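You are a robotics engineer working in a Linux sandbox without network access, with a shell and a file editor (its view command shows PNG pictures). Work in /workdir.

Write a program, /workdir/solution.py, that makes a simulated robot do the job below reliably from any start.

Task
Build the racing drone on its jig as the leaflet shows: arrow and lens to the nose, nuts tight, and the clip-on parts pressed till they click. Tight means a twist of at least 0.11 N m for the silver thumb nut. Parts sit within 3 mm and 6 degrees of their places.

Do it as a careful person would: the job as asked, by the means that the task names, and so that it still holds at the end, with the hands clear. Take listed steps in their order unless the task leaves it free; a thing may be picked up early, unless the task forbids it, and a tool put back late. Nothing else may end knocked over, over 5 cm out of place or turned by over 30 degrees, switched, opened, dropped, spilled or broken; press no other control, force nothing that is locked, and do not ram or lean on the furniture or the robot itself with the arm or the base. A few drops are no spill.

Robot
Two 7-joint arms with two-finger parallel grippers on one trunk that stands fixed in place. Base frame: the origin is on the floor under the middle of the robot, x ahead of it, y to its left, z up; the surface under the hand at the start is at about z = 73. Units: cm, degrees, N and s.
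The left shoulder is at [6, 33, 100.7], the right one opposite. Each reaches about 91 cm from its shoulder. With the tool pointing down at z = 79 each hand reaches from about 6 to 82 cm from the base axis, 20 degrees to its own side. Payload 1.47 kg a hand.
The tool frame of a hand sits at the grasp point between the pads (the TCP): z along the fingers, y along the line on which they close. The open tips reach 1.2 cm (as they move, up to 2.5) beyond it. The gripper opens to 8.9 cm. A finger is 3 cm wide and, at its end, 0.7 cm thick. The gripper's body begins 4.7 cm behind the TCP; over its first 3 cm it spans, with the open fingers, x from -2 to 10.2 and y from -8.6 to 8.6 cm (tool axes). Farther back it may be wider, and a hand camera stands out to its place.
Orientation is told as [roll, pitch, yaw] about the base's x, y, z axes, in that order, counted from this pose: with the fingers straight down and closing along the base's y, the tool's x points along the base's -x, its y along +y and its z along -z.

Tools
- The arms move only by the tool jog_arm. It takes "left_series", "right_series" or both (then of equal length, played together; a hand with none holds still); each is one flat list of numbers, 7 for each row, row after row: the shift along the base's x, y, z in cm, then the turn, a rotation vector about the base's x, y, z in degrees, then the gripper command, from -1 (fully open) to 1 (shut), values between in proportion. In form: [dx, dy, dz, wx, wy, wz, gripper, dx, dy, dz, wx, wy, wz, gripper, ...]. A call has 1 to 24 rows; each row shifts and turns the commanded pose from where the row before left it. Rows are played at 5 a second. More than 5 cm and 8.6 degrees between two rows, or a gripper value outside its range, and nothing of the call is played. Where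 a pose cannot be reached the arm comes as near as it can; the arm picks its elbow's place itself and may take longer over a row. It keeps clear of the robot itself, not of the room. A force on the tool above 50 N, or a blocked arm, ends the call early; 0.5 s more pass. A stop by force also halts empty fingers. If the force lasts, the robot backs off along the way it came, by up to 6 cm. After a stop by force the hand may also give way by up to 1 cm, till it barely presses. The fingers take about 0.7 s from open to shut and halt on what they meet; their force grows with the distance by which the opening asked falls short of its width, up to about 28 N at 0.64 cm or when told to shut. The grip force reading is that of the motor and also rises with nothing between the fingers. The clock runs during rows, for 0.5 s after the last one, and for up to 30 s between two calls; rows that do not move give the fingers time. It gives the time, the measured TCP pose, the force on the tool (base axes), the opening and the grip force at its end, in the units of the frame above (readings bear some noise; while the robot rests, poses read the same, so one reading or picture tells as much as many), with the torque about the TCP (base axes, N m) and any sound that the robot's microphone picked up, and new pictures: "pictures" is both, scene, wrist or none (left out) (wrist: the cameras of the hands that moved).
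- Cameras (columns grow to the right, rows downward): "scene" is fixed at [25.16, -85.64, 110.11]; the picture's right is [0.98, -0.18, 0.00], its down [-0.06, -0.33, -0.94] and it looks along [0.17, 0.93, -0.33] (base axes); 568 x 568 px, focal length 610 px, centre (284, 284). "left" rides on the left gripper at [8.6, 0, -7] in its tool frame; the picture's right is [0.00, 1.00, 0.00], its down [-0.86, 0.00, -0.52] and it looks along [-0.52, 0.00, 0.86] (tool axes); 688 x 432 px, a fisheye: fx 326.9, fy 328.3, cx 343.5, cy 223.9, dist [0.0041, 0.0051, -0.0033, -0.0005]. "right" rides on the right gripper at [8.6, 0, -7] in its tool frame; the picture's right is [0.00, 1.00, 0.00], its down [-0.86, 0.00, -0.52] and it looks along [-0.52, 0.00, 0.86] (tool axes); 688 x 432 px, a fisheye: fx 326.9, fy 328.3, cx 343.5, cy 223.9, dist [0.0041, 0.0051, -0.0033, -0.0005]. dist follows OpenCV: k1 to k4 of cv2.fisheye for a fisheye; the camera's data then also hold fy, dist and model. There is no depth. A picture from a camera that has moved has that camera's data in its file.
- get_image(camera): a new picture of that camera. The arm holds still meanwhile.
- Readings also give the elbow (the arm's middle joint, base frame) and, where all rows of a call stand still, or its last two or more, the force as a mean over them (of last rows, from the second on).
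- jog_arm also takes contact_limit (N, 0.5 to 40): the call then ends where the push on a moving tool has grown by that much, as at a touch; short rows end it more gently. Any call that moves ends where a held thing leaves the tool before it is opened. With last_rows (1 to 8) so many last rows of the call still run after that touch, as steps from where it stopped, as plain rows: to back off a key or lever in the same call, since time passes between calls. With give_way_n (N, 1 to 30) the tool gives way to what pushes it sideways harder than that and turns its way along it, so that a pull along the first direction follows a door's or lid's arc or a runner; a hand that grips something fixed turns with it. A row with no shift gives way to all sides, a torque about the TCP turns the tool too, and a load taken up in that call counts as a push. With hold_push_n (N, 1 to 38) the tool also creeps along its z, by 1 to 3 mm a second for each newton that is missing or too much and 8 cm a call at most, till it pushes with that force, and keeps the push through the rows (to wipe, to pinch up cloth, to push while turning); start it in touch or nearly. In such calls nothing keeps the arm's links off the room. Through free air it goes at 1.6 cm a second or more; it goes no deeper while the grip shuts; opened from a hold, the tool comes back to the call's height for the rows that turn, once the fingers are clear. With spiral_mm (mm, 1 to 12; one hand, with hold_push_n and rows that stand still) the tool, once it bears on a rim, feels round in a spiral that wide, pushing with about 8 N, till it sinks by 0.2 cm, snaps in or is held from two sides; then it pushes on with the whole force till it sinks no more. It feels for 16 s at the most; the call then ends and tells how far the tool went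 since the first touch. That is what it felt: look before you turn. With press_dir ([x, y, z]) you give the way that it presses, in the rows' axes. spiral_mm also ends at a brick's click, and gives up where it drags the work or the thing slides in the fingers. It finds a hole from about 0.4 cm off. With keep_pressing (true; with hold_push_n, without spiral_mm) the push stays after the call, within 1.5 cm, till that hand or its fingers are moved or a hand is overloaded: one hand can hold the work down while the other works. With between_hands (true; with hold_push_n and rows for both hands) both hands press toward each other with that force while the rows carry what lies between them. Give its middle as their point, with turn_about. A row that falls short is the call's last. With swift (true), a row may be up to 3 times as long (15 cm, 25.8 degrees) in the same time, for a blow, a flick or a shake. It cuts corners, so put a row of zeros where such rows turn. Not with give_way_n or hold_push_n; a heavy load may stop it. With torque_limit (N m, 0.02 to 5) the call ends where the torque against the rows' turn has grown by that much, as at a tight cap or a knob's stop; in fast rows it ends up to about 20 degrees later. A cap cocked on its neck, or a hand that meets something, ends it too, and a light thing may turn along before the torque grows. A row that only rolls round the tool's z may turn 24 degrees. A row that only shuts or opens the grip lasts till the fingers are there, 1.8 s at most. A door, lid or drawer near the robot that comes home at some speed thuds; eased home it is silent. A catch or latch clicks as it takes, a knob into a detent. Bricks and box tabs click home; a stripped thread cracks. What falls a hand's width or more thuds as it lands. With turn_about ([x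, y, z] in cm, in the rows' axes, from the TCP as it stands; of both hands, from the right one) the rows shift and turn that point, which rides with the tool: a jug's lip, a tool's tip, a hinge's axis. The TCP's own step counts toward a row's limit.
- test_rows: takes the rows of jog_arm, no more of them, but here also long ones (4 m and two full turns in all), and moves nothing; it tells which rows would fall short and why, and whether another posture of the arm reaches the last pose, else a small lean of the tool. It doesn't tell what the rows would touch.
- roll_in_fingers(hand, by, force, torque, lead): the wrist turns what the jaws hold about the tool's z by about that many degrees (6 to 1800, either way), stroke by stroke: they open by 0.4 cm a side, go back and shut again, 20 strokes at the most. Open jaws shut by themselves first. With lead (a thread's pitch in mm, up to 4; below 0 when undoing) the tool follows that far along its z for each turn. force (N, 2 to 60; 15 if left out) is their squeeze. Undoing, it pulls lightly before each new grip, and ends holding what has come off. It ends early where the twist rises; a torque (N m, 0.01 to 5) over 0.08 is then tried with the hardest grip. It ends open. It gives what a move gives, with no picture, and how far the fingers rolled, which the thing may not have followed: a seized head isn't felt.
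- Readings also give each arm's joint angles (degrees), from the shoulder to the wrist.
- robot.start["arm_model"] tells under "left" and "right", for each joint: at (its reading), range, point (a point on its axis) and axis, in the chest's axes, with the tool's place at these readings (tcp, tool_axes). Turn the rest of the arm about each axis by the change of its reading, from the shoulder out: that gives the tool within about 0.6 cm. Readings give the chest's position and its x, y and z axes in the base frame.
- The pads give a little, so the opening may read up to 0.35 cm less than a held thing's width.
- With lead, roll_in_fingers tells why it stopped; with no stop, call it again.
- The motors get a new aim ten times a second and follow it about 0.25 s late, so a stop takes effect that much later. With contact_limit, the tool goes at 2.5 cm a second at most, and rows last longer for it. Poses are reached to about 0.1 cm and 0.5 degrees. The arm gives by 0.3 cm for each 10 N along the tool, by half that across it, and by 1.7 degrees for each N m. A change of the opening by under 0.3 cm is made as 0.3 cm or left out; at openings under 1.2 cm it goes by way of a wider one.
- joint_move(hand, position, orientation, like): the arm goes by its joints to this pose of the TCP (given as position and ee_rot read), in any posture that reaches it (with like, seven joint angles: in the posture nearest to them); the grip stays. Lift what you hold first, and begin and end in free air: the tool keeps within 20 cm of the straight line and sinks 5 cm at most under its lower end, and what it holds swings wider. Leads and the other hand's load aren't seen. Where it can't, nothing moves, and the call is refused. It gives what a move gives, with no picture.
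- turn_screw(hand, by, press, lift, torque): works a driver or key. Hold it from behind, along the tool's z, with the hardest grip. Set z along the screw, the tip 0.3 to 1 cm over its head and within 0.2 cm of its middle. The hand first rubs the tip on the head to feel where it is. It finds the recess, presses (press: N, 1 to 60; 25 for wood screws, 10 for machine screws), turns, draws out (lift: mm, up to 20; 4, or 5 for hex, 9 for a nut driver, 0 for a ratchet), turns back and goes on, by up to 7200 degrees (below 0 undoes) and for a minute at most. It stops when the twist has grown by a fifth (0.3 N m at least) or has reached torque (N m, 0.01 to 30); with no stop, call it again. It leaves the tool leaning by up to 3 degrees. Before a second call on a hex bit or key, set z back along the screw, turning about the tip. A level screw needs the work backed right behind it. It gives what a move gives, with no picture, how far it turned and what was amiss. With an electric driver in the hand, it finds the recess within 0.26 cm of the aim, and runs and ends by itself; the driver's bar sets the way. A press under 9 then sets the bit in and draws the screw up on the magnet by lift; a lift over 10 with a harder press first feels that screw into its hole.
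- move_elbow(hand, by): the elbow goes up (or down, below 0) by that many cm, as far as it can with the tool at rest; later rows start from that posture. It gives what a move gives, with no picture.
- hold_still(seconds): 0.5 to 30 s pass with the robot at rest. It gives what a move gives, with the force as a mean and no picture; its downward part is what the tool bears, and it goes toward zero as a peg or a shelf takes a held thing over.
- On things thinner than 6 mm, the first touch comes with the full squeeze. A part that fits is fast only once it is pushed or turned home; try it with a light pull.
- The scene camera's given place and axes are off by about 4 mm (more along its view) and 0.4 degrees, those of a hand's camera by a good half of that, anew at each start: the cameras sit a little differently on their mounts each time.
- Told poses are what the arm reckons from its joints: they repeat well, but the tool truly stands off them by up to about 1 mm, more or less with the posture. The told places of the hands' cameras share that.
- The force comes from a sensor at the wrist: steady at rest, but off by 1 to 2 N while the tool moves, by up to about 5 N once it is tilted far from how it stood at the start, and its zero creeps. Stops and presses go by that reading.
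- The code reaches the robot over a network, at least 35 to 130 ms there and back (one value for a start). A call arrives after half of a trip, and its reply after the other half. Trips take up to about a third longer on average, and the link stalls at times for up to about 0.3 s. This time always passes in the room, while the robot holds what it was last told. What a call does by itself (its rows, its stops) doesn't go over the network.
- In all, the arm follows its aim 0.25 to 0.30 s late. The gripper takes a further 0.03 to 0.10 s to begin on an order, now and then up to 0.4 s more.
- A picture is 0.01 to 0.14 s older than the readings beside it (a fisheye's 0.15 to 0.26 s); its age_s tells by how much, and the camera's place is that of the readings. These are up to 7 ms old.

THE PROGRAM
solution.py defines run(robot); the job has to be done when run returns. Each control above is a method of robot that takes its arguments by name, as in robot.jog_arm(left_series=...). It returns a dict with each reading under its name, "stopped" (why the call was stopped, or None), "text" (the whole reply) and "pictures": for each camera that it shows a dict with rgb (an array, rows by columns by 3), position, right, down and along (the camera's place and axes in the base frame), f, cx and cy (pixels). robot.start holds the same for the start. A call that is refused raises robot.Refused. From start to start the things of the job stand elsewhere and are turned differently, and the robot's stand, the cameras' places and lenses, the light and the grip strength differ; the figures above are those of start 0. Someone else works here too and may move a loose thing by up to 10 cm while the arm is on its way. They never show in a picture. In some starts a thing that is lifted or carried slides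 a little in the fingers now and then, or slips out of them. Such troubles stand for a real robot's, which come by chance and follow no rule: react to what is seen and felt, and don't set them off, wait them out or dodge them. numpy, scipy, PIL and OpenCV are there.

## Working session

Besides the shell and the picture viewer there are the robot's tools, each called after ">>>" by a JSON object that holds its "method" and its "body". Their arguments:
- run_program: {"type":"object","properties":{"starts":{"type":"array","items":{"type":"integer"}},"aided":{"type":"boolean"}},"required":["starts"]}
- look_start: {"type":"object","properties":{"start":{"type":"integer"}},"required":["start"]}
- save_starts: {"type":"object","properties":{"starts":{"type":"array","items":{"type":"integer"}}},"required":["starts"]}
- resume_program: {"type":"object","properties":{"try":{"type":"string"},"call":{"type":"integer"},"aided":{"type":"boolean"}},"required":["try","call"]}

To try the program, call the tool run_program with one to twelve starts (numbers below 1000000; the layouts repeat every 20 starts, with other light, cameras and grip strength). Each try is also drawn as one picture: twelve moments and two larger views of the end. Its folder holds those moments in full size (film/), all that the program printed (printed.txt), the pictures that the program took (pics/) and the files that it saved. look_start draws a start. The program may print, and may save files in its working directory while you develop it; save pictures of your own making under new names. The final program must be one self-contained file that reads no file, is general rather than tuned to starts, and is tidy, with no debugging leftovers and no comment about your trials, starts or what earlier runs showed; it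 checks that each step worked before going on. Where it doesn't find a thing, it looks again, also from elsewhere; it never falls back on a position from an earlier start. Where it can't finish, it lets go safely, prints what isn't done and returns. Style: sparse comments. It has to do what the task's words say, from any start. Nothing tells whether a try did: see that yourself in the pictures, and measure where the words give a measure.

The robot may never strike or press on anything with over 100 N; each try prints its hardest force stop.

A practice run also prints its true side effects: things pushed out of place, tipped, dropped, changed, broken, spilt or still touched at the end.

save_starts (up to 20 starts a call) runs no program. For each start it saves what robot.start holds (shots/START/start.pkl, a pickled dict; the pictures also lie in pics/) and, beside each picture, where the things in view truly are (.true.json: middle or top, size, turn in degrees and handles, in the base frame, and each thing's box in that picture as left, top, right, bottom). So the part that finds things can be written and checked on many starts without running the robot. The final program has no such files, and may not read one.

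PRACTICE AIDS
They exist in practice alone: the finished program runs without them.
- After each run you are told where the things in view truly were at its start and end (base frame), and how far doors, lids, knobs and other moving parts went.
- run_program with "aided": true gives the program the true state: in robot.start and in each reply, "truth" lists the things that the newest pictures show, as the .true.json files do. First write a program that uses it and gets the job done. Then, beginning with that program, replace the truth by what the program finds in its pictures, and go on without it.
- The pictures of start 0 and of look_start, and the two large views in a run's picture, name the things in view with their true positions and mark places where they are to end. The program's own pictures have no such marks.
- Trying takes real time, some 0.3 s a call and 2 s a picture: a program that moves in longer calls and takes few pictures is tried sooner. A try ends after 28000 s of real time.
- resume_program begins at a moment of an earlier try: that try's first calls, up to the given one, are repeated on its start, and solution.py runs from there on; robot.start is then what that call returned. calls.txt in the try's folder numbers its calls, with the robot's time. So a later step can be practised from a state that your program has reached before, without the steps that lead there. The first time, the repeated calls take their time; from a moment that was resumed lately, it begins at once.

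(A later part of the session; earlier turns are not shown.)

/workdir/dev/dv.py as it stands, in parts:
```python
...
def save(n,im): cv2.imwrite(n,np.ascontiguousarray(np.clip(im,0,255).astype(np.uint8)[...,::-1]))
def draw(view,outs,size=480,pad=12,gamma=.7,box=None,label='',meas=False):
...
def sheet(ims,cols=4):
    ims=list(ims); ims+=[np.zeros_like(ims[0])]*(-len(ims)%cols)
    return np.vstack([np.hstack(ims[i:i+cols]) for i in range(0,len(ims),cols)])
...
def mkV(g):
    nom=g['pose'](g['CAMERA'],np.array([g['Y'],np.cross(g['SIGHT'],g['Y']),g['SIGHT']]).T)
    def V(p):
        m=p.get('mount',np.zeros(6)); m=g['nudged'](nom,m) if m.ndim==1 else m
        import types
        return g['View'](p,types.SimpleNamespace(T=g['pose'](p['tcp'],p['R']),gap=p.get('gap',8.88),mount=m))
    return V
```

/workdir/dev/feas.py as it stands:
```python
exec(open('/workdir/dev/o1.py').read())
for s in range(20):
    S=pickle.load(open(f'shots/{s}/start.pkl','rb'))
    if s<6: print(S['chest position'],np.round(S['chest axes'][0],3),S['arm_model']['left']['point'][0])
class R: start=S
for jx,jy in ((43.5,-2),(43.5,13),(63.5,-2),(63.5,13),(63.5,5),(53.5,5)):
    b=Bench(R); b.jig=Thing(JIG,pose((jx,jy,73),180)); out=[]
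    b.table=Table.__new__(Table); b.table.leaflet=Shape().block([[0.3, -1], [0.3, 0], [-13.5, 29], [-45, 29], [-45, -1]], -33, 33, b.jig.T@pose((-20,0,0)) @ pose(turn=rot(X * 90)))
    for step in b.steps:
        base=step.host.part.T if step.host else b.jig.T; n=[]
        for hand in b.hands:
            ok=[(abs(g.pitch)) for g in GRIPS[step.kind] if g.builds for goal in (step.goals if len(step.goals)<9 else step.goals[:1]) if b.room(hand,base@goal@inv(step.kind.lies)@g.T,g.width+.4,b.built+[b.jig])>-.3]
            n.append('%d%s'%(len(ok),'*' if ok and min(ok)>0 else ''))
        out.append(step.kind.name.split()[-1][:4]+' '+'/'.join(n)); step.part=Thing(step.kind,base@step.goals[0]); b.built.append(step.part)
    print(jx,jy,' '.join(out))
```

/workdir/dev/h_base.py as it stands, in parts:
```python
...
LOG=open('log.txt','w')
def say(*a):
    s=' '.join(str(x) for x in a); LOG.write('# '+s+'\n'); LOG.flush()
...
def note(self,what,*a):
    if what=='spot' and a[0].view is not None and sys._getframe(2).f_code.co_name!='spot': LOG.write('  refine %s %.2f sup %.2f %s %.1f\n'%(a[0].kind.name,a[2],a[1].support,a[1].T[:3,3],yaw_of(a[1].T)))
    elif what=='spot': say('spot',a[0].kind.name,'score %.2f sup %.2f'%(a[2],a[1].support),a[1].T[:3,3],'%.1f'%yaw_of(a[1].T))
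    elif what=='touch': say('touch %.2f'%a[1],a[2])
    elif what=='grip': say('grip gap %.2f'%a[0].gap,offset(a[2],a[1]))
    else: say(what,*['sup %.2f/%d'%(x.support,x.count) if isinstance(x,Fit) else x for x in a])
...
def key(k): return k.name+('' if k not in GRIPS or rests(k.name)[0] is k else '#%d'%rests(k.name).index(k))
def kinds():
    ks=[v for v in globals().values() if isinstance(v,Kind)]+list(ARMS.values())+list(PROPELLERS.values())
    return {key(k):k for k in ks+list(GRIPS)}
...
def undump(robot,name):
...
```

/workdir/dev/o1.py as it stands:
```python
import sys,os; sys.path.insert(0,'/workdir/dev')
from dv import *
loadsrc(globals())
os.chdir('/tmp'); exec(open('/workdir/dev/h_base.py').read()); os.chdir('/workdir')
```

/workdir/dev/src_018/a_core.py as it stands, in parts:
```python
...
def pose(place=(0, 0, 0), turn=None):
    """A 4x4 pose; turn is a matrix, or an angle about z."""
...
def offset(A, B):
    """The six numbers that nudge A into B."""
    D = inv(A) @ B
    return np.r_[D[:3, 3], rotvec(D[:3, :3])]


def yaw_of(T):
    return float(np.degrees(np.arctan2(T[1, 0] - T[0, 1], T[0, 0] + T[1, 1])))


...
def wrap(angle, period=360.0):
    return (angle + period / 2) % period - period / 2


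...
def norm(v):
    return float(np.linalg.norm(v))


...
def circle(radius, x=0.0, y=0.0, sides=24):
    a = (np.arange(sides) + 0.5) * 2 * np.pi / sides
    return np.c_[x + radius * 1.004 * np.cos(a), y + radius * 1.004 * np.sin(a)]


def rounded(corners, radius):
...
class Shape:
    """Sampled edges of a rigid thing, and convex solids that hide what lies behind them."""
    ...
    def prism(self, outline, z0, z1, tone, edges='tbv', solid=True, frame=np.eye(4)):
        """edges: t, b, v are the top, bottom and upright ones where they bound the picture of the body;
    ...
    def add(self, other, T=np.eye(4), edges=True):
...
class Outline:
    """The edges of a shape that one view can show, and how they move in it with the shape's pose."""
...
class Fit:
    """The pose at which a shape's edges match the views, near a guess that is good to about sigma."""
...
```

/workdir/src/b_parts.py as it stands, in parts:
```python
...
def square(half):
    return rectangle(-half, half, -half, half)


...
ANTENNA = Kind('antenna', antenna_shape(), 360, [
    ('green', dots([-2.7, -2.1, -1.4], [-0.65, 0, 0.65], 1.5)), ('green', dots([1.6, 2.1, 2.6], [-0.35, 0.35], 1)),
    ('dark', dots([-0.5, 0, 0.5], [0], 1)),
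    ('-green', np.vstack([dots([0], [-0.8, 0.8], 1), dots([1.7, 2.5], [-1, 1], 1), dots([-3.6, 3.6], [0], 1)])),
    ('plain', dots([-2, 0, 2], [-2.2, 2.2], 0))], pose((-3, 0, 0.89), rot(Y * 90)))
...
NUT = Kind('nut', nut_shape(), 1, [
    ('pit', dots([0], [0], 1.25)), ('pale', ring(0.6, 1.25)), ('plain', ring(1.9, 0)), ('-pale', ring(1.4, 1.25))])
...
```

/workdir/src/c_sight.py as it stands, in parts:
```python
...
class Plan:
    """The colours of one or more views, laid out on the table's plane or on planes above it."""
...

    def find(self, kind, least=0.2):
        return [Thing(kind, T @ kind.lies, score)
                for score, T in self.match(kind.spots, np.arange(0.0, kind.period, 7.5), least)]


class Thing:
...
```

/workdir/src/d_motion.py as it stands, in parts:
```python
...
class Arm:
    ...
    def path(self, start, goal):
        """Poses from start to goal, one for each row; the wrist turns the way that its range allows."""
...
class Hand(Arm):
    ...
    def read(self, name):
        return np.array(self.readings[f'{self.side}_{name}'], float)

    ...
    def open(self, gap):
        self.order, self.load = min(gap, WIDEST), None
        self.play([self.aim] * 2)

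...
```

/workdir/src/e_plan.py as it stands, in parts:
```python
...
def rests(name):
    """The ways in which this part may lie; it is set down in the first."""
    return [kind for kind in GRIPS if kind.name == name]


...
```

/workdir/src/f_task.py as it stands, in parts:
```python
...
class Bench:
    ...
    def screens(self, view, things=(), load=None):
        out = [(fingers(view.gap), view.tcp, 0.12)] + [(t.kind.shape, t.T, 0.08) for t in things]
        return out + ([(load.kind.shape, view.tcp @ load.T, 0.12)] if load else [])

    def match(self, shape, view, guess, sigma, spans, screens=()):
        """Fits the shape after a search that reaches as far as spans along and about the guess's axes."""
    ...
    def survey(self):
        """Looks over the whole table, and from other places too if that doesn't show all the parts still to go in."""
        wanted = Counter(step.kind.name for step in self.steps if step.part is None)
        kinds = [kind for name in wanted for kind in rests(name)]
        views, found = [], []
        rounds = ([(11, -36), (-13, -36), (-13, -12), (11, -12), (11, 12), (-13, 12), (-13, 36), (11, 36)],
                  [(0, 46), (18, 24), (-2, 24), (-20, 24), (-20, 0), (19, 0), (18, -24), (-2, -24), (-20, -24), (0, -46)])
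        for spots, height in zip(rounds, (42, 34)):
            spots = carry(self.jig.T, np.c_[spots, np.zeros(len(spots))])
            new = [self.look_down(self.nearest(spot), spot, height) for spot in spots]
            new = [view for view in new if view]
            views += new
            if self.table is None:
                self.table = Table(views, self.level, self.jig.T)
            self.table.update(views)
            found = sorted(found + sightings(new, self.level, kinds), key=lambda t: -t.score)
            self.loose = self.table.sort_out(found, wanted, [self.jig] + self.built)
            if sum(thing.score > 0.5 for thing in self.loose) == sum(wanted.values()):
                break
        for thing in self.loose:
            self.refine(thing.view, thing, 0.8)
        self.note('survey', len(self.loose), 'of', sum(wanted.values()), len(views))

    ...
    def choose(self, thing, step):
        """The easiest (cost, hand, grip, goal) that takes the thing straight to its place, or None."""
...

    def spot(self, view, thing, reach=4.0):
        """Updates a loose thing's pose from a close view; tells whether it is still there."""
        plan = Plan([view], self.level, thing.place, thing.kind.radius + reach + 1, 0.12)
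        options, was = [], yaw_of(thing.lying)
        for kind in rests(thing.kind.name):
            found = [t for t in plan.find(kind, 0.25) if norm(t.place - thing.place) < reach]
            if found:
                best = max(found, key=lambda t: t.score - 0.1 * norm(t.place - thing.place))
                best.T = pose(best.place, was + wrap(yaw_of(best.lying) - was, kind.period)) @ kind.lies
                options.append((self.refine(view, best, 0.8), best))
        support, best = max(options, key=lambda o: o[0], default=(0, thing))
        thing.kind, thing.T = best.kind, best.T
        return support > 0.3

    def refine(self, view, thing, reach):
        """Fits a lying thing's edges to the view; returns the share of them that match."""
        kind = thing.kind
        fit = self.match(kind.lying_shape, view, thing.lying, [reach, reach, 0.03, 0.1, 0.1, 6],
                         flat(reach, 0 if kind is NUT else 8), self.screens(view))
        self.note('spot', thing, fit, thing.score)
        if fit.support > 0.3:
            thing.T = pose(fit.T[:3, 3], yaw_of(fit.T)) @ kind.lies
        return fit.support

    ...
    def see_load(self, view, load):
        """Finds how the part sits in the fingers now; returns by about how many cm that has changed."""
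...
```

```bash
cd /workdir && for s in 8 9; do grep -n -B9 "TROUBLE the .* slipped" runs/019_start$s/log.txt | cut -c1-230; grep -A60 "TROUBLE the .* slipped" runs/019_start$s/log.txt | grep "^# spot\|^# survey" | head -4; done; python dev/feas.py | tail -6
```

```text
236-152 left jog_arm {'left_series': 3} -> [46.13 -9.63 79.72] [ 0.1 -0.1 90.1] F[-0.1  0.1 -0.1] M[-0.02 -0.02  0.01] gap 2.48 
237-153 left jog_arm {'left_series': 14, 'contact_limit': 3} -> [46.17 -9.63 75.5 ] [ 0.1 -0.1 90.1] F[-0.6  0.1  0.7] M[ 0.   -0.05  0.01] gap 2.48 stopped in row 14 (left hand): TOUCH
238-# touch -0.05 [-0.05 -0.03  0.05 -0.1  -0.1  -0.18]
239-154 left jog_arm {'left_series': 2} -> [46.17 -9.64 75.5 ] [ 0.1 -0.1 90.1] F[-0.5  0.   0.5] M[ 0.   -0.06  0.01] gap 2.48 
240-155 left jog_arm {'left_series': 2} -> [46.18 -9.64 75.51] [ 0.1  0.  90.1] F[-0.1  0.1  0.4] M[-0.04 -0.04  0.01] gap 1.44 
241-# grip gap 1.44 [-0.04  0.03  0.04 -0.1   0.1  -0.18]
242-156 pic 45
243-# load sup 0.78/176 [-0.02 -0.01 -0.02  0.02  0.21 -0.87] sup 0.80/177 [ 0.02 -0.01 -0.08  0.03  0.78 -0.79]
244-157 left jog_arm {'left_series': 15} -> [44.94 -6.26 85.07] [-0.3  0.1 96.5] F[0.  0.6 0.3] M[-0.08  0.    0.01] gap 0.00 stopped in row 6 (left hand): the held thing left the tool; the commanded pose is now the measured one
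245:# TROUBLE the red arm slipped out of the fingers
# survey 16 of 16 18
191-112 left jog_arm {'left_series': 5} -> [52.3  32.68 79.8 ] [-0.1  0.2 69.2] F[0.2 0.  0.3] M[ 0.    0.03 -0.01] gap 2.48 
192-113 left jog_arm {'left_series': 14, 'contact_limit': 3} -> [52.31 32.66 75.56] [-0.1  0.2 69.2] F[-0.3 -0.2  0.6] M[ 0.06 -0.02  0.  ] gap 2.48 stopped in row 12 (left hand): TOUCH
193-# touch -0.00 [ 0.02 -0.02  0.    0.1   0.2   0.18]
194-114 left jog_arm {'left_series': 2} -> [52.31 32.66 75.56] [-0.1  0.2 69.2] F[-0.2 -0.1  0.5] M[0.04 0.   0.  ] gap 2.48 
195-115 left jog_arm {'left_series': 2} -> [52.31 32.66 75.56] [-0.1  0.2 69.2] F[ 0.1 -0.3  0.3] M[0.05 0.01 0.  ] gap 1.45 
196-# grip gap 1.45 [ 0.03  0.01  0.02  0.1  -0.2   0.18]
197-116 pic 31
198-# load sup 0.76/179 [-0.01  0.01 -0.01 -0.01  0.41 -0.73] sup 0.81/180 [ 0.06  0.   -0.12 -0.08  1.42 -0.64]
199-117 left jog_arm {'left_series': 17} -> [52.25 32.71 84.95] [-0.1  0.2 69.2] F[ 0.   0.1 -0.5] M[ 0.01  0.   -0.01] gap 0.00 stopped in row 4 (left hand): the held thing left the tool; the commanded pose is now the measured on
200:# TROUBLE the red arm slipped out of the fingers
--
689-417 left jog_arm {'left_series': 5} -> [46.07 -8.   79.77] [   0.     0.  -151.4] F[ 0.2  0.4 -0.4] M[-0.05  0.06  0.01] gap 2.75 
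690-418 left jog_arm {'left_series': 14, 'contact_limit': 3} -> [46.12 -8.04 75.54] [   0.     0.  -151.4] F[0.3 0.2 0.1] M[0.   0.09 0.01] gap 2.75 stopped in row 13 (left hand): TOUCH
691-# touch -0.01 [0.03 0.   0.01 0.   0.   0.19]
692-419 left jog_arm {'left_series': 2} -> [46.13 -8.04 76.12] [   0.1    0.  -151.4] F[ 0.5  0.3 -0.2] M[-0.03  0.13  0.  ] gap 2.75 
693-420 left jog_arm {'left_series': 2} -> [46.13 -8.05 76.12] [   0.1    0.  -151.4] F[ 0.5  0.4 -0.3] M[-0.04  0.11  0.01] gap 1.80 
694-# grip gap 1.80 [-0.01  0.04 -0.01  0.05 -0.09  0.19]
695-421 pic 94
696-# load sup 0.81/93 [-0.03  0.02 -0.   -0.01  0.11 -0.04] sup 0.95/93 [-0.01  0.02 -0.04 -0.03  4.05  0.  ]
697-422 left jog_arm {'left_series': 16} -> [46.4  -7.78 85.64] [   0.2   -0.2 -150.8] F[ 0.   0.4 -0.3] M[-0.04  0.03  0.  ] gap 0.00 stopped in row 5 (left hand): the held thing left the tool; the commanded pose is now the measu
698:# TROUBLE the nut slipped out of the fingers
# survey 16 of 16 8
# spot red arm score 1.02 sup 0.73 [50.6  29.17 73.04] 67.2
# survey 7 of 7 18
# spot nut score 1.01 sup 0.87 [45.97 -7.92 73.04] -0.7
43.5 -2 arm 3/3 arm 0/3 arm 3/0 arm 3/3 plat 16/16 boar 8/8 boar 4/4 ante 7*/7* pod 6/6 deck 4/4 nut 11/11 nut 10/11 nut 11/11 nut 11/10 batt 12/12 prop 11/11 prop 11/11 prop 10/11 prop 11/11
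43.5 13 arm 3/3 arm 0/3 arm 3/0 arm 3/3 plat 16/16 boar 8/8 boar 4/4 ante 7*/4* pod 6/6 deck 4/4 nut 11/11 nut 11/11 nut 11/11 nut 11/11 batt 12/12 prop 11/11 prop 10/11 prop 11/0 prop 11/10
63.5 -2 arm 3/3 arm 0/3 arm 2/0 arm 3/3 plat 16/16 boar 8/8 boar 4/4 ante 4*/4* pod 6/6 deck 4/4 nut 11/11 nut 0/11 nut 11/11 nut 11/11 batt 8/12 prop 11/11 prop 0/11 prop 0/0 prop 10/11
63.5 13 arm 3/2 arm 2/0 arm 3/0 arm 3/0 plat 16/0 boar 8/0 boar 4/0 ante 4*/4* pod 6/4 deck 4/0 nut 11/11 nut 11/0 nut 10/0 nut 11/0 batt 12/4* prop 10/11 prop 0/0 prop 11/0 prop 11/0
63.5 5 arm 3/3 arm 1*/1* arm 3/0 arm 3/3 plat 16/16 boar 8/8 boar 4/4 ante 4*/4* pod 6/6 deck 4/4 nut 11/11 nut 11/11 nut 11/0 nut 11/11 batt 12/8 prop 11/10 prop 0/0 prop 11/0 prop 11/11
53.5 5 arm 3/3 arm 0/3 arm 3/0 arm 3/3 plat 16/16 boar 8/8 boar 4/4 ante 5*/4* pod 6/6 deck 4/4 nut 11/11 nut 11/11 nut 11/11 nut 11/11 batt 12/12 prop 11/11 prop 11/10 prop 11/0 prop 11/11
```

```bash
cd /workdir && for s in 8 9 11; do echo == $s; sed -n '/STATE s7/,/STATE s8/p' runs/019_start$s/log.txt | grep "^# \|heard" | grep -v "^# jig\|^# load\|^# touch\|^# spot" | cut -c1-130 | awk '/aligned/{a=$0;next} {print}' | head -34; done
```

```text
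== 8
# STATE s7.pkl call 280
# step antenna left 50
# grip gap 1.47 [-0.04  0.06 -0.01  0.08  0.1  -0.06]
# lowered [-0.08 -0.07  0.5  -0.16  0.02  0.22] [0.3 0.6 0.5]
# lowered [ 0.07  0.01  0.51  0.3  -0.25 -0.05] [0.  0.6 1. ]
# lowered [-0.23 -0.01  0.48  0.29  0.02 -0.15] [0.1 0.6 0.6]
# lowered [-0.05  0.1   0.46  0.34 -0.04 -0.15] [-0.4  0.6  0.4]
# lowered [-0.07 -0.12  0.5   0.22 -0.01 -0.05] [0.2 0.5 0.6]
# lowered [ 0.18 -0.05  0.49  0.16 -0.01  0.04] [-0.2  0.8  0.2]
# lowered [-0.3  -0.03  0.49  0.09 -0.09  0.14] [0.3 0.9 0.7]
# TROUBLE the antenna won't go on
# step antenna left 50
# grip gap 1.47 [-0.    0.   -0.01 -0.08 -0.2  -0.  ]
# lowered [-0.02 -0.05  0.4  -0.04 -0.09 -0.05] [-0.2  1.4  0.5]
# felt [-0.01  0.09 -0.    0.57 -0.79  0.17] [-0.2 -1.3  9.2]
    heard: snap | {'stopped': None, 'clock': 597.7, 'heard': 'snap'}
# pressed 15 1 [ 0.08  0.07 -0.1   0.2  -1.09  0.94] [ 0.5 -1.6 14. ]
# check sup 0.69/181 [ 0.13  0.09 -0.02 -0.14 -0.22  0.43]
# STATE s8.pkl call 351
== 9
# STATE s7.pkl call 219
# step antenna left 50
# grip gap 1.48 [-0.07  0.   -0.06  0.09  0.3  -0.19]
# lowered [-0.01  0.09  0.51  0.34  0.1   0.15] [ 0.  -0.3  0.3]
# lowered [ 0.17  0.05  0.54  0.26 -0.06  0.17] [0.  0.1 0.3]
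# lowered [-0.11  0.03  0.52  0.21 -0.02 -0.09] [0.3 0.1 0.5]
# lowered [ 0.02  0.16  0.53  0.2  -0.08  0.08] [0.  0.  0.4]
# lowered [ 0.01 -0.06  0.48  0.17 -0.11  0.2 ] [-0.5  0.1 -0.1]
# lowered [ 0.29  0.03  0.52  0.2   0.03 -0.11] [0.3 0.  0.3]
# lowered [-0.24  0.13  0.5   0.33  0.06  0.05] [0.2 0.2 0.2]
# TROUBLE the antenna won't go on
# step antenna left 50
# grip gap 1.48 [-0.04 -0.   -0.03 -0.09  0.2   0.06]
# lowered [ 0.02  0.02  0.18 -0.09 -0.13 -0.1 ] [ 0.4 -0.1  0.3]
    heard: snap | {'stopped': None, 'clock': 495.7, 'heard': 'snap'}
# pressed 15 1 [-0.01  0.05  0.    0.6  -1.03 -0.11] [-0.4  0.9 15.4]
# check sup 0.67/181 [ 0.05 -0.06  0.02  0.31  0.04 -0.03]
# STATE s8.pkl call 293
== 11
# STATE s7.pkl call 180
# fetch antenna right 0 [ 59.48 -11.46  73.07] [ 46.   -17.38  73.07] -90.00000000000001
# grip gap 1.80 [ 0.01 -0.02  0.04 -0.04 -0.2   0.2 ]
# step antenna right 50
# grip gap 1.48 [-0.07  0.06  0.01  0.13  0.2   0.13]
# TROUBLE the antenna has slid in the fingers
# survey 12 of 12 8
# step antenna left 50
# grip gap 1.48 [-0.03  0.01 -0.    0.02  0.    0.  ]
# lowered [-0.01  0.03  0.54  0.14 -0.06  0.01] [0.2 1.  0.9]
# lowered [ 0.12  0.01  0.52 -0.31 -0.12 -0.02] [-0.5  0.6  0.7]
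# lowered [-0.12  0.01  0.55 -0.27 -0.2   0.1 ] [-0.2  1.   0.4]
# lowered [-0.02  0.15  0.5  -0.21 -0.17  0.26] [-0.2  0.7  0.3]
# lowered [-0.03 -0.16  0.52  0.18 -0.09 -0.19] [-0.3  0.8  0.5]
# lowered [0.26 0.01 0.52 0.   0.02 0.09] [0.2 1.1 1. ]
# lowered [-0.32  0.    0.52 -0.06  0.07  0.2 ] [0.1 1.1 1.1]
# TROUBLE the antenna won't go on
# step antenna left 50
# grip gap 1.48 [-0.02 -0.05 -0.02  0.17 -0.1   0.  ]
# lowered [ 0.02 -0.01  0.18 -0.28 -0.25  0.28] [-0.2  0.6  1.2]
    heard: snap | {'stopped': None, 'clock': 514.2, 'heard': 'snap'}
# pressed 15 1 [ 0.01 -0.01  0.05 -0.65 -0.46  0.35] [-0.2  0.3 15.1]
# check sup 0.74/181 [ 0.11 -0.02 -0.02 -0.51 -0.2  -0.05]
# STATE s8.pkl call 306
```

```bash
cd /workdir && for s in 9 11 8; do echo == $s; sed -n '/STATE s7/,/STATE s8/p' runs/019_start$s/log.txt | grep "^# load\|^# jig\|^# spot\|pic \|TROUB\|^# step" | cut -c1-150 | awk '/ pic /{p=$3;next} {print p, $0}' | awk '/step/{n=0} {n++; if(n<8||/TROUB/)print}'; done
```

```text
== 9
 # step antenna left 50
58 # spot antenna score 1.02 sup 0.87 [43.33 31.22 73.04] 51.4
59 # load sup 0.80/147 [-0.01  0.   -0.    0.05  0.01 -0.38] sup 0.85/145 [ 0.12  0.   -0.07  0.11 -2.52 -0.33]
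60 # load sup 0.75/148 [-0.03  0.01 -0.    0.02 -0.07 -1.41] sup 0.76/148 [-0.01  0.01  0.01  0.05 -0.54 -1.48]
60 # jig sup 0.65/434 [-0.06  0.1   0.04 -0.01 -0.01 -0.  ]
61 # load sup 0.75/148 [ 0.01 -0.   -0.   -0.09  0.02 -0.12] sup 0.75/148 [ 0.03 -0.   -0.02 -0.16 -0.28 -0.19]
61 # jig sup 0.68/432 [-0.05  0.07  0.04  0.02 -0.02 -0.03]
66 # TROUBLE the antenna won't go on
66 # step antenna left 50
67 # spot antenna score 1.01 sup 0.89 [43.54 31.24 73.04] 48.5
68 # load sup 0.61/156 [ 0.03  0.06  0.01 -0.01 -0.01 -0.49] sup 0.66/160 [-0.04  0.06  0.18 -0.01 -0.42 -0.17]
69 # load sup 0.86/147 [-0.   -0.04  0.01 -0.09 -0.07  0.88] sup 0.87/147 [-0.03 -0.04  0.03 -0.17  0.07  0.85]
69 # jig sup 0.66/436 [-0.03  0.08  0.05 -0.04  0.02 -0.04]
== 11
49 # spot antenna score 1.02 sup 0.83 [ 59.35 -11.35  73.07] -80.0
50 # load sup 0.54/108 [-0.11  0.01 -0.01 -0.02  0.08  0.  ] sup 0.70/108 [-0.08  0.01 -0.04 -0.01  2.23  0.04]
50 # step antenna right 50
51 # spot antenna score 1.02 sup 0.86 [ 46.   -17.28  73.07] -90.6
52 # load sup 0.80/148 [-0.01 -0.02 -0.01  0.03  0.13 -0.4 ] sup 0.82/148 [ 0.01 -0.02 -0.06  0.06  0.54 -0.36]
53 # load sup 0.09/148 [-0.01  0.01 -0.   -0.02 -0.01  0.09] sup 0.13/148 [ 0.03 -0.02  0.3  -0.    0.23  0.06]
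53 # TROUBLE the antenna has slid in the fingers
61 # step antenna left 50
62 # spot antenna score 1.02 sup 0.82 [26.83  5.24 73.07] 89.9
63 # load sup 0.55/148 [-0.05 -0.02 -0.    0.06 -0.06 -0.32] sup 0.64/145 [-0.43 -0.02  0.34 -0.    8.25 -0.3 ]
64 # load sup 0.57/146 [-0.03  0.01 -0.01  0.01  0.   -0.5 ] sup 0.56/146 [-0.07  0.01  0.01  0.02  1.68 -0.35]
64 # jig sup 0.72/432 [-0.11 -0.17  0.12 -0.01  0.08  0.09]
65 # load sup 0.56/146 [-0.01 -0.    0.   -0.02 -0.1  -0.12] sup 0.57/147 [ 0.04 -0.   -0.02 -0.02 -0.98 -0.16]
65 # jig sup 0.73/431 [-0.12 -0.16  0.11 -0.03  0.08  0.1 ]
70 # TROUBLE the antenna won't go on
70 # step antenna left 50
71 # spot antenna score 1.02 sup 0.86 [27.05  5.33 73.07] 92.0
72 # load sup 0.71/148 [ 0.05  0.03 -0.01  0.06  0.17 -0.55] sup 0.78/146 [ 0.17  0.03 -0.05  0.1  -2.65 -0.55]
73 # load sup 0.84/148 [-0.01  0.01  0.   -0.06  0.04  0.95] sup 0.84/148 [-0.07  0.01  0.19 -0.04 -1.13  0.84]
73 # jig sup 0.69/429 [-0.07 -0.16  0.11 -0.04  0.05  0.09]
== 8
 # step antenna left 50
82 # spot antenna score 1.02 sup 0.94 [25.11 20.99 73.03] 59.5
83 # load sup 0.72/148 [-0.06 -0.02 -0.    0.02 -0.05 -0.02] sup 0.80/146 [ 0.17 -0.02 -0.19 -0.05 -4.19  0.1 ]
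84 # load sup 0.59/148 [ 0.03 -0.01 -0.01  0.01  0.05 -0.32] sup 0.51/148 [-0.02 -0.01 -0.09 -0.02  2.15 -0.13]
84 # jig sup 0.75/428 [-0.02 -0.04  0.01 -0.02  0.01 -0.04]
85 # load sup 0.58/146 [-0.02 -0.   -0.01 -0.01  0.06 -0.2 ] sup 0.57/146 [ 0.12 -0.   -0.12 -0.05 -1.15 -0.09]
85 # jig sup 0.75/430 [-0.04  0.    0.02 -0.   -0.02  0.01]
90 # TROUBLE the antenna won't go on
90 # step antenna left 50
91 # spot antenna score 1.02 sup 0.84 [25.27 20.87 73.03] 60.7
92 # load sup 0.79/146 [ 0.01 -0.01 -0.   -0.02  0.03 -0.04] sup 0.87/145 [ 0.08 -0.02 -0.02 -0.05 -1.75 -0.03]
93 # load sup 0.83/147 [-0.01 -0.   -0.    0.09  0.01  0.18] sup 0.83/146 [-0.02 -0.    0.    0.15  0.15  0.22]
93 # jig sup 0.71/430 [-0.02 -0.01  0.03  0.03  0.    0.01]
```

```bash
cd /workdir && cat > /tmp/a.py <<'EOF'
exec(open('/workdir/dev/o1.py').read())
K=kinds(); V=mkV(globals()); ims=[]
b=undump(None,'runs/019_start9/s1.pkl'); Bench.note=lambda *a:None
for s,ii in ((9,(60,69)),(11,(53,64,73)),(8,(85,93))):
    P=pickle.load(open(f'runs/019_start{s}/pics.pkl','rb'))
    for i in ii:
        p=P[i]; v=V(p); t=Thing(K[p['load'][0]],p['load'][1]); b.see_load(v,t)
        o=Outline(v,t.kind.shape,v.tcp@t.T,b.screens(v)); ims.append(draw(v,[o],400,pad=50,label=f'{s} {i}'))
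save('/tmp/v.png',sheet(ims,4))
EOF
python /tmp/a.py
```

```text
(no output)
```

View /tmp/v.png

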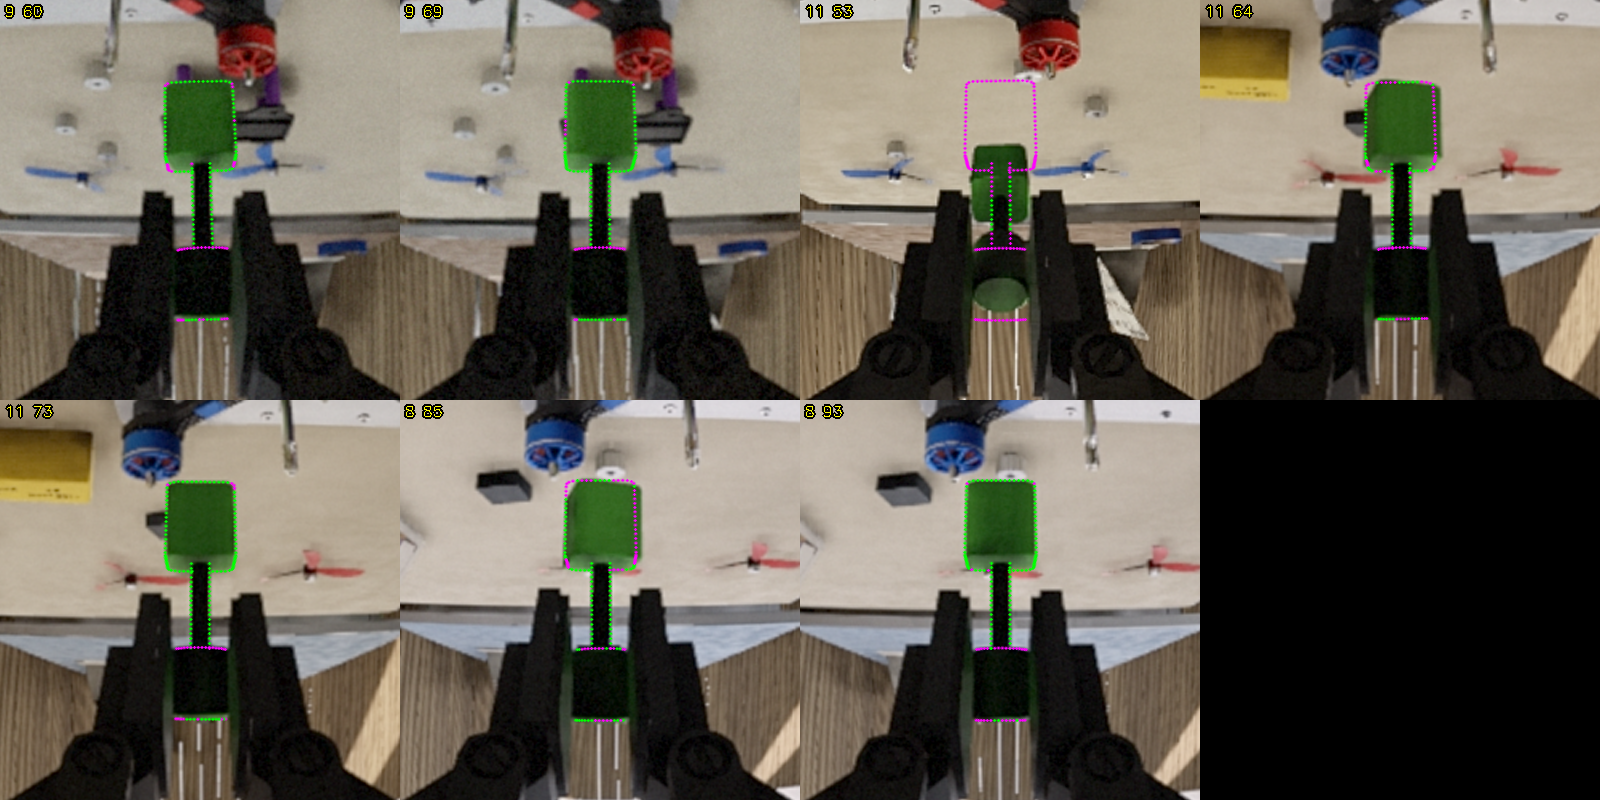

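```bash
cd /workdir
python - <<'EOF'
def sub(f,a,b,n=1):
    s=open(f).read(); assert s.count(a)>=1,(f,a); assert n==0 or s.count(a)==n,(f,a,s.count(a)); open(f,'w').write(s.replace(a,b))
f='src/f_task.py'
s=open(f).read()
i=s.index("    def spot(self"); j=s.index("    def refine(self")
s=s[:i]+'''    def spot(self, view, thing, reach=4.0):
        """Updates a loose thing's pose from a close view; tells whether it is still there."""
        plan = Plan([view], self.level, thing.place, thing.kind.radius + reach + 1, 0.12)
        found = [t for kind in rests(thing.kind.name) for yaw in np.arange(0.0, kind.period, 7.5)
                 for t in plan.find(kind, 0.25, [yaw]) if norm(t.place - thing.place) < reach]
        for t in found:
            t.score -= 0.05 * norm(t.place - thing.place)
        found = sorted(found, key=lambda t: -t.score)[:12]
        options = [(self.refine(view, t, 0.8), t) for t in found if t.score > 0.6 * found[0].score]
        support, best = max(options, key=lambda o: o[0] + 0.5 * o[1].score, default=(0, thing))
        self.note('spot', best, support)
        if support > 0.35:
            was = yaw_of(thing.lying)
            thing.T = pose(best.place, was + wrap(yaw_of(best.lying) - was, best.kind.period)) @ best.kind.lies
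            thing.kind = best.kind
        return support > 0.35

'''+s[j:]
s=s.replace("        self.note('spot', thing, fit, thing.score)\n","")
s=s.replace("            self.refine(thing.view, thing, 0.8)\n","            self.note('refine', thing, self.refine(thing.view, thing, 0.8))\n")
open(f,'w').write(s)
sub('src/c_sight.py','''    def find(self, kind, least=0.2):
        return [Thing(kind, T @ kind.lies, score)
                for score, T in self.match(kind.spots, np.arange(0.0, kind.period, 7.5), least)]''','''    def find(self, kind, least=0.2, yaws=None):
        return [Thing(kind, T @ kind.lies, score)
                for score, T in self.match(kind.spots, yaws or np.arange(0.0, kind.period, 7.5), least)]''')
f='dev/h_base.py'
s=open(f).read(); i=s.index("    if what=='spot' and"); j=s.index("    elif what=='touch'")
s=s[:i]+'''    if what=='refine': LOG.write('  refine %s %.2f sup %.2f %s %.1f\\n'%(key(a[0].kind),a[0].score,a[1],a[0].place,yaw_of(a[0].lying)))
    elif what=='spot': say('spot',key(a[0].kind),'score %.2f sup %.2f'%(a[0].score,a[1]),a[0].place,'%.1f'%yaw_of(a[0].lying))
'''+s[j:]
open(f,'w').write(s)
EOF
cat > dev/r2.py <<'EOF'
exec(open('/workdir/dev/o1.py').read())
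import re
K=kinds(); V=mkV(globals()); ims=[]
b=undump(None,'runs/018_start1/s1.pkl'); last=[None]
def note(self,w,*a): last[0]=a
Bench.note=note
S={}; t0=time.time(); n=0
for run in sys.argv[1:]:
  for d in sorted(glob.glob(f'runs/{run}_*')):
    if not os.path.exists(d+'/pics.pkl'): continue
    L=open(d+'/log.txt').read().split('\n'); P=None; seen=set()
    for i,l in enumerate(L):
        m=re.match(r'# spot (.*) score (\S+) sup (\S+) \[(.*)\] (\S+)',l)
        if m:
            j=i
            while ' pic ' not in L[j]: j-=1
            if j in seen or L[i+1].startswith('# spot'): continue
            seen.add(j)
            P=P or pickle.load(open(d+'/pics.pkl','rb')); pi=int(L[j].split()[-1]); v=V(P[pi])
            k=K[m.group(1)]; p=np.array(m.group(4).split(),float); T0=pose(p,float(m.group(5)))
            b.level=p[2]; t=Thing(k,T0@k.lies); ok=b.spot(v,t); o=offset(T0,t.lying)[[0,1,5]]; n+=1
            S.setdefault(k.name,[]).append(last[0][1])
            if not ok or norm(o[:2])>.15 or (abs(o[2])>3 and k is not NUT) or last[0][1]<.5:
                print(d[5:],pi,key(t.kind),'old',m.group(2),m.group(3),'new %.2f %.2f'%(last[0][0].score,last[0][1]),o)
print(n,(time.time()-t0)/n)
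for k,v in S.items(): print(k,len(v),np.percentile(v,[0,10,50]))
EOF
python dev/r2.py 019 > /tmp/r2a.txt 2>&1 & python dev/r2.py 018 > /tmp/r2b.txt 2>&1; wait; cat /tmp/r2a.txt /tmp/r2b.txt
```

```text
019_start13 54 flight board old 1.01 0.33 new 1.00 0.64 [ 0.1   0.07 -8.94]
019_start13 73 camera pod old 0.66 0.21 new 0.58 0.78 [  0.16  -0.23 -92.77]
019_start13 82 camera pod old 0.65 0.24 new 0.58 0.78 [  0.14  -0.18 -95.48]
019_start13 91 camera pod old 0.63 0.29 new 0.56 0.79 [ -0.25  -0.21 -93.99]
019_start13 100 camera pod old 0.63 0.26 new 0.52 0.73 [  0.09  -0.22 -98.09]
019_start13 127 camera pod old 0.60 0.64 new 0.59 0.78 [-0.04  0.02  6.57]
019_start13 136 camera pod old 0.65 0.29 new 0.57 0.84 [ -0.19  -0.23 -94.59]
019_start15 44 flight board old 1.00 0.22 new 1.01 0.72 [  0.17   0.22 -15.68]
019_start6 46 flight board old 1.00 0.17 new 0.97 0.66 [  0.17   0.39 -29.9 ]
019_start7 64 flight board old 1.02 0.29 new 0.97 0.65 [ -0.01   0.26 -11.86]
019_start7 73 flight board old 1.02 0.30 new 0.97 0.60 [  0.01   0.23 -11.93]
019_start7 82 flight board old 1.02 0.29 new 1.01 0.63 [  0.02   0.18 -10.08]
019_start7 91 flight board old 1.00 0.28 new 0.95 0.67 [  0.04   0.25 -12.66]
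198 0.30919994007457385
blue arm 16 [0.61 0.69 0.81]
red arm 21 [0.68 0.7  0.76]
clamp plate 8 [0.68 0.7  0.74]
speed board 9 [0.55 0.57 0.66]
flight board 17 [0.6  0.62 0.66]
antenna 18 [0.58 0.62 0.86]
camera pod 14 [0.73 0.77 0.8 ]
deck 8 [0.67 0.68 0.71]
nut 29 [0.71 0.81 0.9 ]
battery 8 [0.68 0.72 0.77]
blue propeller 10 [0.8  0.81 0.83]
red propeller 40 [0.74 0.77 0.8 ]
018_start1 45 flight board old 1.02 0.31 new 0.99 0.69 [ -0.04   0.2  -10.88]
018_start12 68 flight board old 1.01 0.30 new 0.98 0.70 [  0.17   0.17 -15.52]
018_start12 69 flight board old 1.00 0.48 new 0.96 0.70 [ 0.02  0.07 -5.03]
018_start18 44 flight board old 0.99 0.39 new 0.97 0.67 [ 0.03  0.08 -6.91]
018_start18 90 battery old 0.90 0.57 new 0.88 0.72 [0.74 0.   0.11]
018_start18 100 battery old 0.92 0.45 new 0.91 0.58 [0.56 0.01 0.19]
159 0.2777415191602407
blue arm 19 [0.65 0.71 0.81]
red arm 15 [0.68 0.7  0.79]
clamp plate 7 [0.77 0.78 0.82]
speed board 7 [0.59 0.6  0.66]
flight board 10 [0.56 0.63 0.68]
antenna 12 [0.73 0.8  0.86]
camera pod 10 [0.83 0.87 0.92]
deck 8 [0.6  0.61 0.67]
nut 36 [0.75 0.84 0.93]
battery 10 [0.58 0.66 0.78]
blue propeller 13 [0.76 0.79 0.81]
red propeller 12 [0.77 0.8  0.81]
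```

```bash
cd /workdir && sed -i 's/support > 0.35/support > 0.4/g' src/f_task.py && cat > /tmp/a.py <<'EOF'
exec(open('/workdir/dev/o1.py').read())
K=kinds(); V=mkV(globals()); ims=[]
b=undump(None,'runs/019_start9/s1.pkl'); Bench.note=lambda *a:None
sh=Shape(0.06).prism(rounded(square(0.89), 0.25), 0, 1.9, 'green','tbvc')
sh.prism(circle(0.245, sides=12), 1.9, 4.23, 'dark', 'v').prism(circle(0.697), 4.23, 5.95, 'green')
for d in sorted(glob.glob('runs/019_*'))+sorted(glob.glob('runs/018_*')):
    if not os.path.exists(d+'/pics.pkl'): continue
    P=pickle.load(open(d+'/pics.pkl','rb')); prev=None; n=0
    for i,p in enumerate(P):
        l=p['load'] and p['load'][0]; n=n+1 if l=='antenna' else 0
        if n in(1,3) and p['gap']<1.6:
            v=V(p); t=Thing(K[l],p['load'][1]); b.see_load(v,t); T=v.tcp@t.T; sc=b.screens(v); out=''
            for shape in (ANTENNA.shape,sh):
                fits=[Fit(shape,[v],T@pose(turn=float(a)),[.04,.04,.04,.3,.3,3],lambda _:sc) for a in range(-40,45,5)]
                f=max(fits,key=lambda f:f.support); out+=' | %5.1f %.2f (0: %.2f) sw %.2f'%(offset(T,f.T)[5],f.support,fits[8].support,f.swell)+str(offset(T,f.T)[:2])
            print(d[5:],i,out)
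EOF
python /tmp/a.py
```

```text
019_start11 53  |  -0.0 0.10 (0: 0.10) sw -0.05[0.   0.01] |  29.9 0.11 (0: 0.09) sw -0.10[-0.    0.01]
019_start11 64  | -14.9 0.83 (0: 0.56) sw 0.00[-0.01  0.03] | -13.8 0.76 (0: 0.50) sw 0.10[-0.01  0.03]
019_start11 66  | -14.8 0.83 (0: 0.60) sw 0.10[-0.01  0.02] | -14.9 0.75 (0: 0.55) sw 0.10[-0.02  0.02]
019_start11 73  |  -0.3 0.84 (0: 0.84) sw -0.14[ 0. -0.] |  -1.4 0.77 (0: 0.77) sw -0.15[ 0.   -0.01]
019_start13 70  |   0.2 0.84 (0: 0.84) sw -0.28[0.01 0.  ] |   0.3 0.76 (0: 0.76) sw -0.32[0.01 0.  ]
019_start14 50  |  -0.4 0.88 (0: 0.88) sw 0.04[ 0. -0.] |   0.6 0.82 (0: 0.82) sw 0.05[-0.  0.]
019_start15 59  |   0.7 0.86 (0: 0.86) sw -0.05[0.01 0.  ] |   0.9 0.81 (0: 0.81) sw -0.06[0.01 0.01]
019_start6 63  |  -0.0 0.85 (0: 0.85) sw -0.09[ 0.01 -0.  ] |  -0.3 0.82 (0: 0.82) sw -0.11[ 0.02 -0.  ]
019_start8 84  | -14.7 0.77 (0: 0.57) sw 0.06[0.01 0.02] | -13.3 0.73 (0: 0.51) sw 0.10[0.01 0.03]
019_start8 86  | -12.9 0.82 (0: 0.53) sw 0.16[0.01 0.02] | -13.7 0.78 (0: 0.52) sw 0.16[0.01 0.02]
019_start8 93  |  -0.5 0.83 (0: 0.83) sw -0.11[ 0. -0.] |  -0.1 0.76 (0: 0.76) sw -0.12[-0. -0.]
019_start9 60  |   5.5 0.80 (0: 0.76) sw -0.12[-0.    0.02] |   5.6 0.77 (0: 0.75) sw -0.19[-0.    0.03]
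019_start9 62  |   4.6 0.83 (0: 0.79) sw -0.08[-0.    0.03] |   5.2 0.75 (0: 0.75) sw -0.14[-0.    0.03]
019_start9 69  |   0.0 0.87 (0: 0.87) sw -0.12[0. 0.] |  -0.8 0.79 (0: 0.78) sw -0.14[ 0.01 -0.  ]
018_start1 51  |   0.1 0.82 (0: 0.82) sw -0.17[0.01 0.  ] |   0.2 0.76 (0: 0.76) sw -0.19[0.02 0.  ]
018_start10 55  |   1.5 0.83 (0: 0.82) sw 0.04[0.   0.01] |   1.1 0.78 (0: 0.78) sw 0.03[0.   0.01]
018_start12 77  |  -0.4 0.81 (0: 0.81) sw -0.02[ 0. -0.] |  -1.4 0.73 (0: 0.72) sw -0.01[ 0.   -0.01]
018_start12 79  |   1.1 0.85 (0: 0.83) sw 0.12[0.   0.01] |  -0.2 0.78 (0: 0.78) sw 0.10[ 0.01 -0.  ]
018_start12 86  |   0.0 0.84 (0: 0.84) sw 0.00[0. 0.] |   0.0 0.82 (0: 0.82) sw 0.01[0. 0.]
018_start18 50  |   1.6 0.81 (0: 0.78) sw -0.29[0.01 0.  ] |   1.8 0.75 (0: 0.70) sw -0.34[0.02 0.01]
018_start3 56  |   0.4 0.84 (0: 0.84) sw -0.24[0. 0.] |   0.4 0.79 (0: 0.79) sw -0.29[0. 0.]
018_start5 52  |   0.1 0.84 (0: 0.84) sw -0.09[0. 0.] |   0.2 0.77 (0: 0.77) sw -0.10[0. 0.]
018_start9 52  |   0.5 0.85 (0: 0.85) sw -0.19[0. 0.] |   0.7 0.80 (0: 0.80) sw -0.23[0.   0.01]
```

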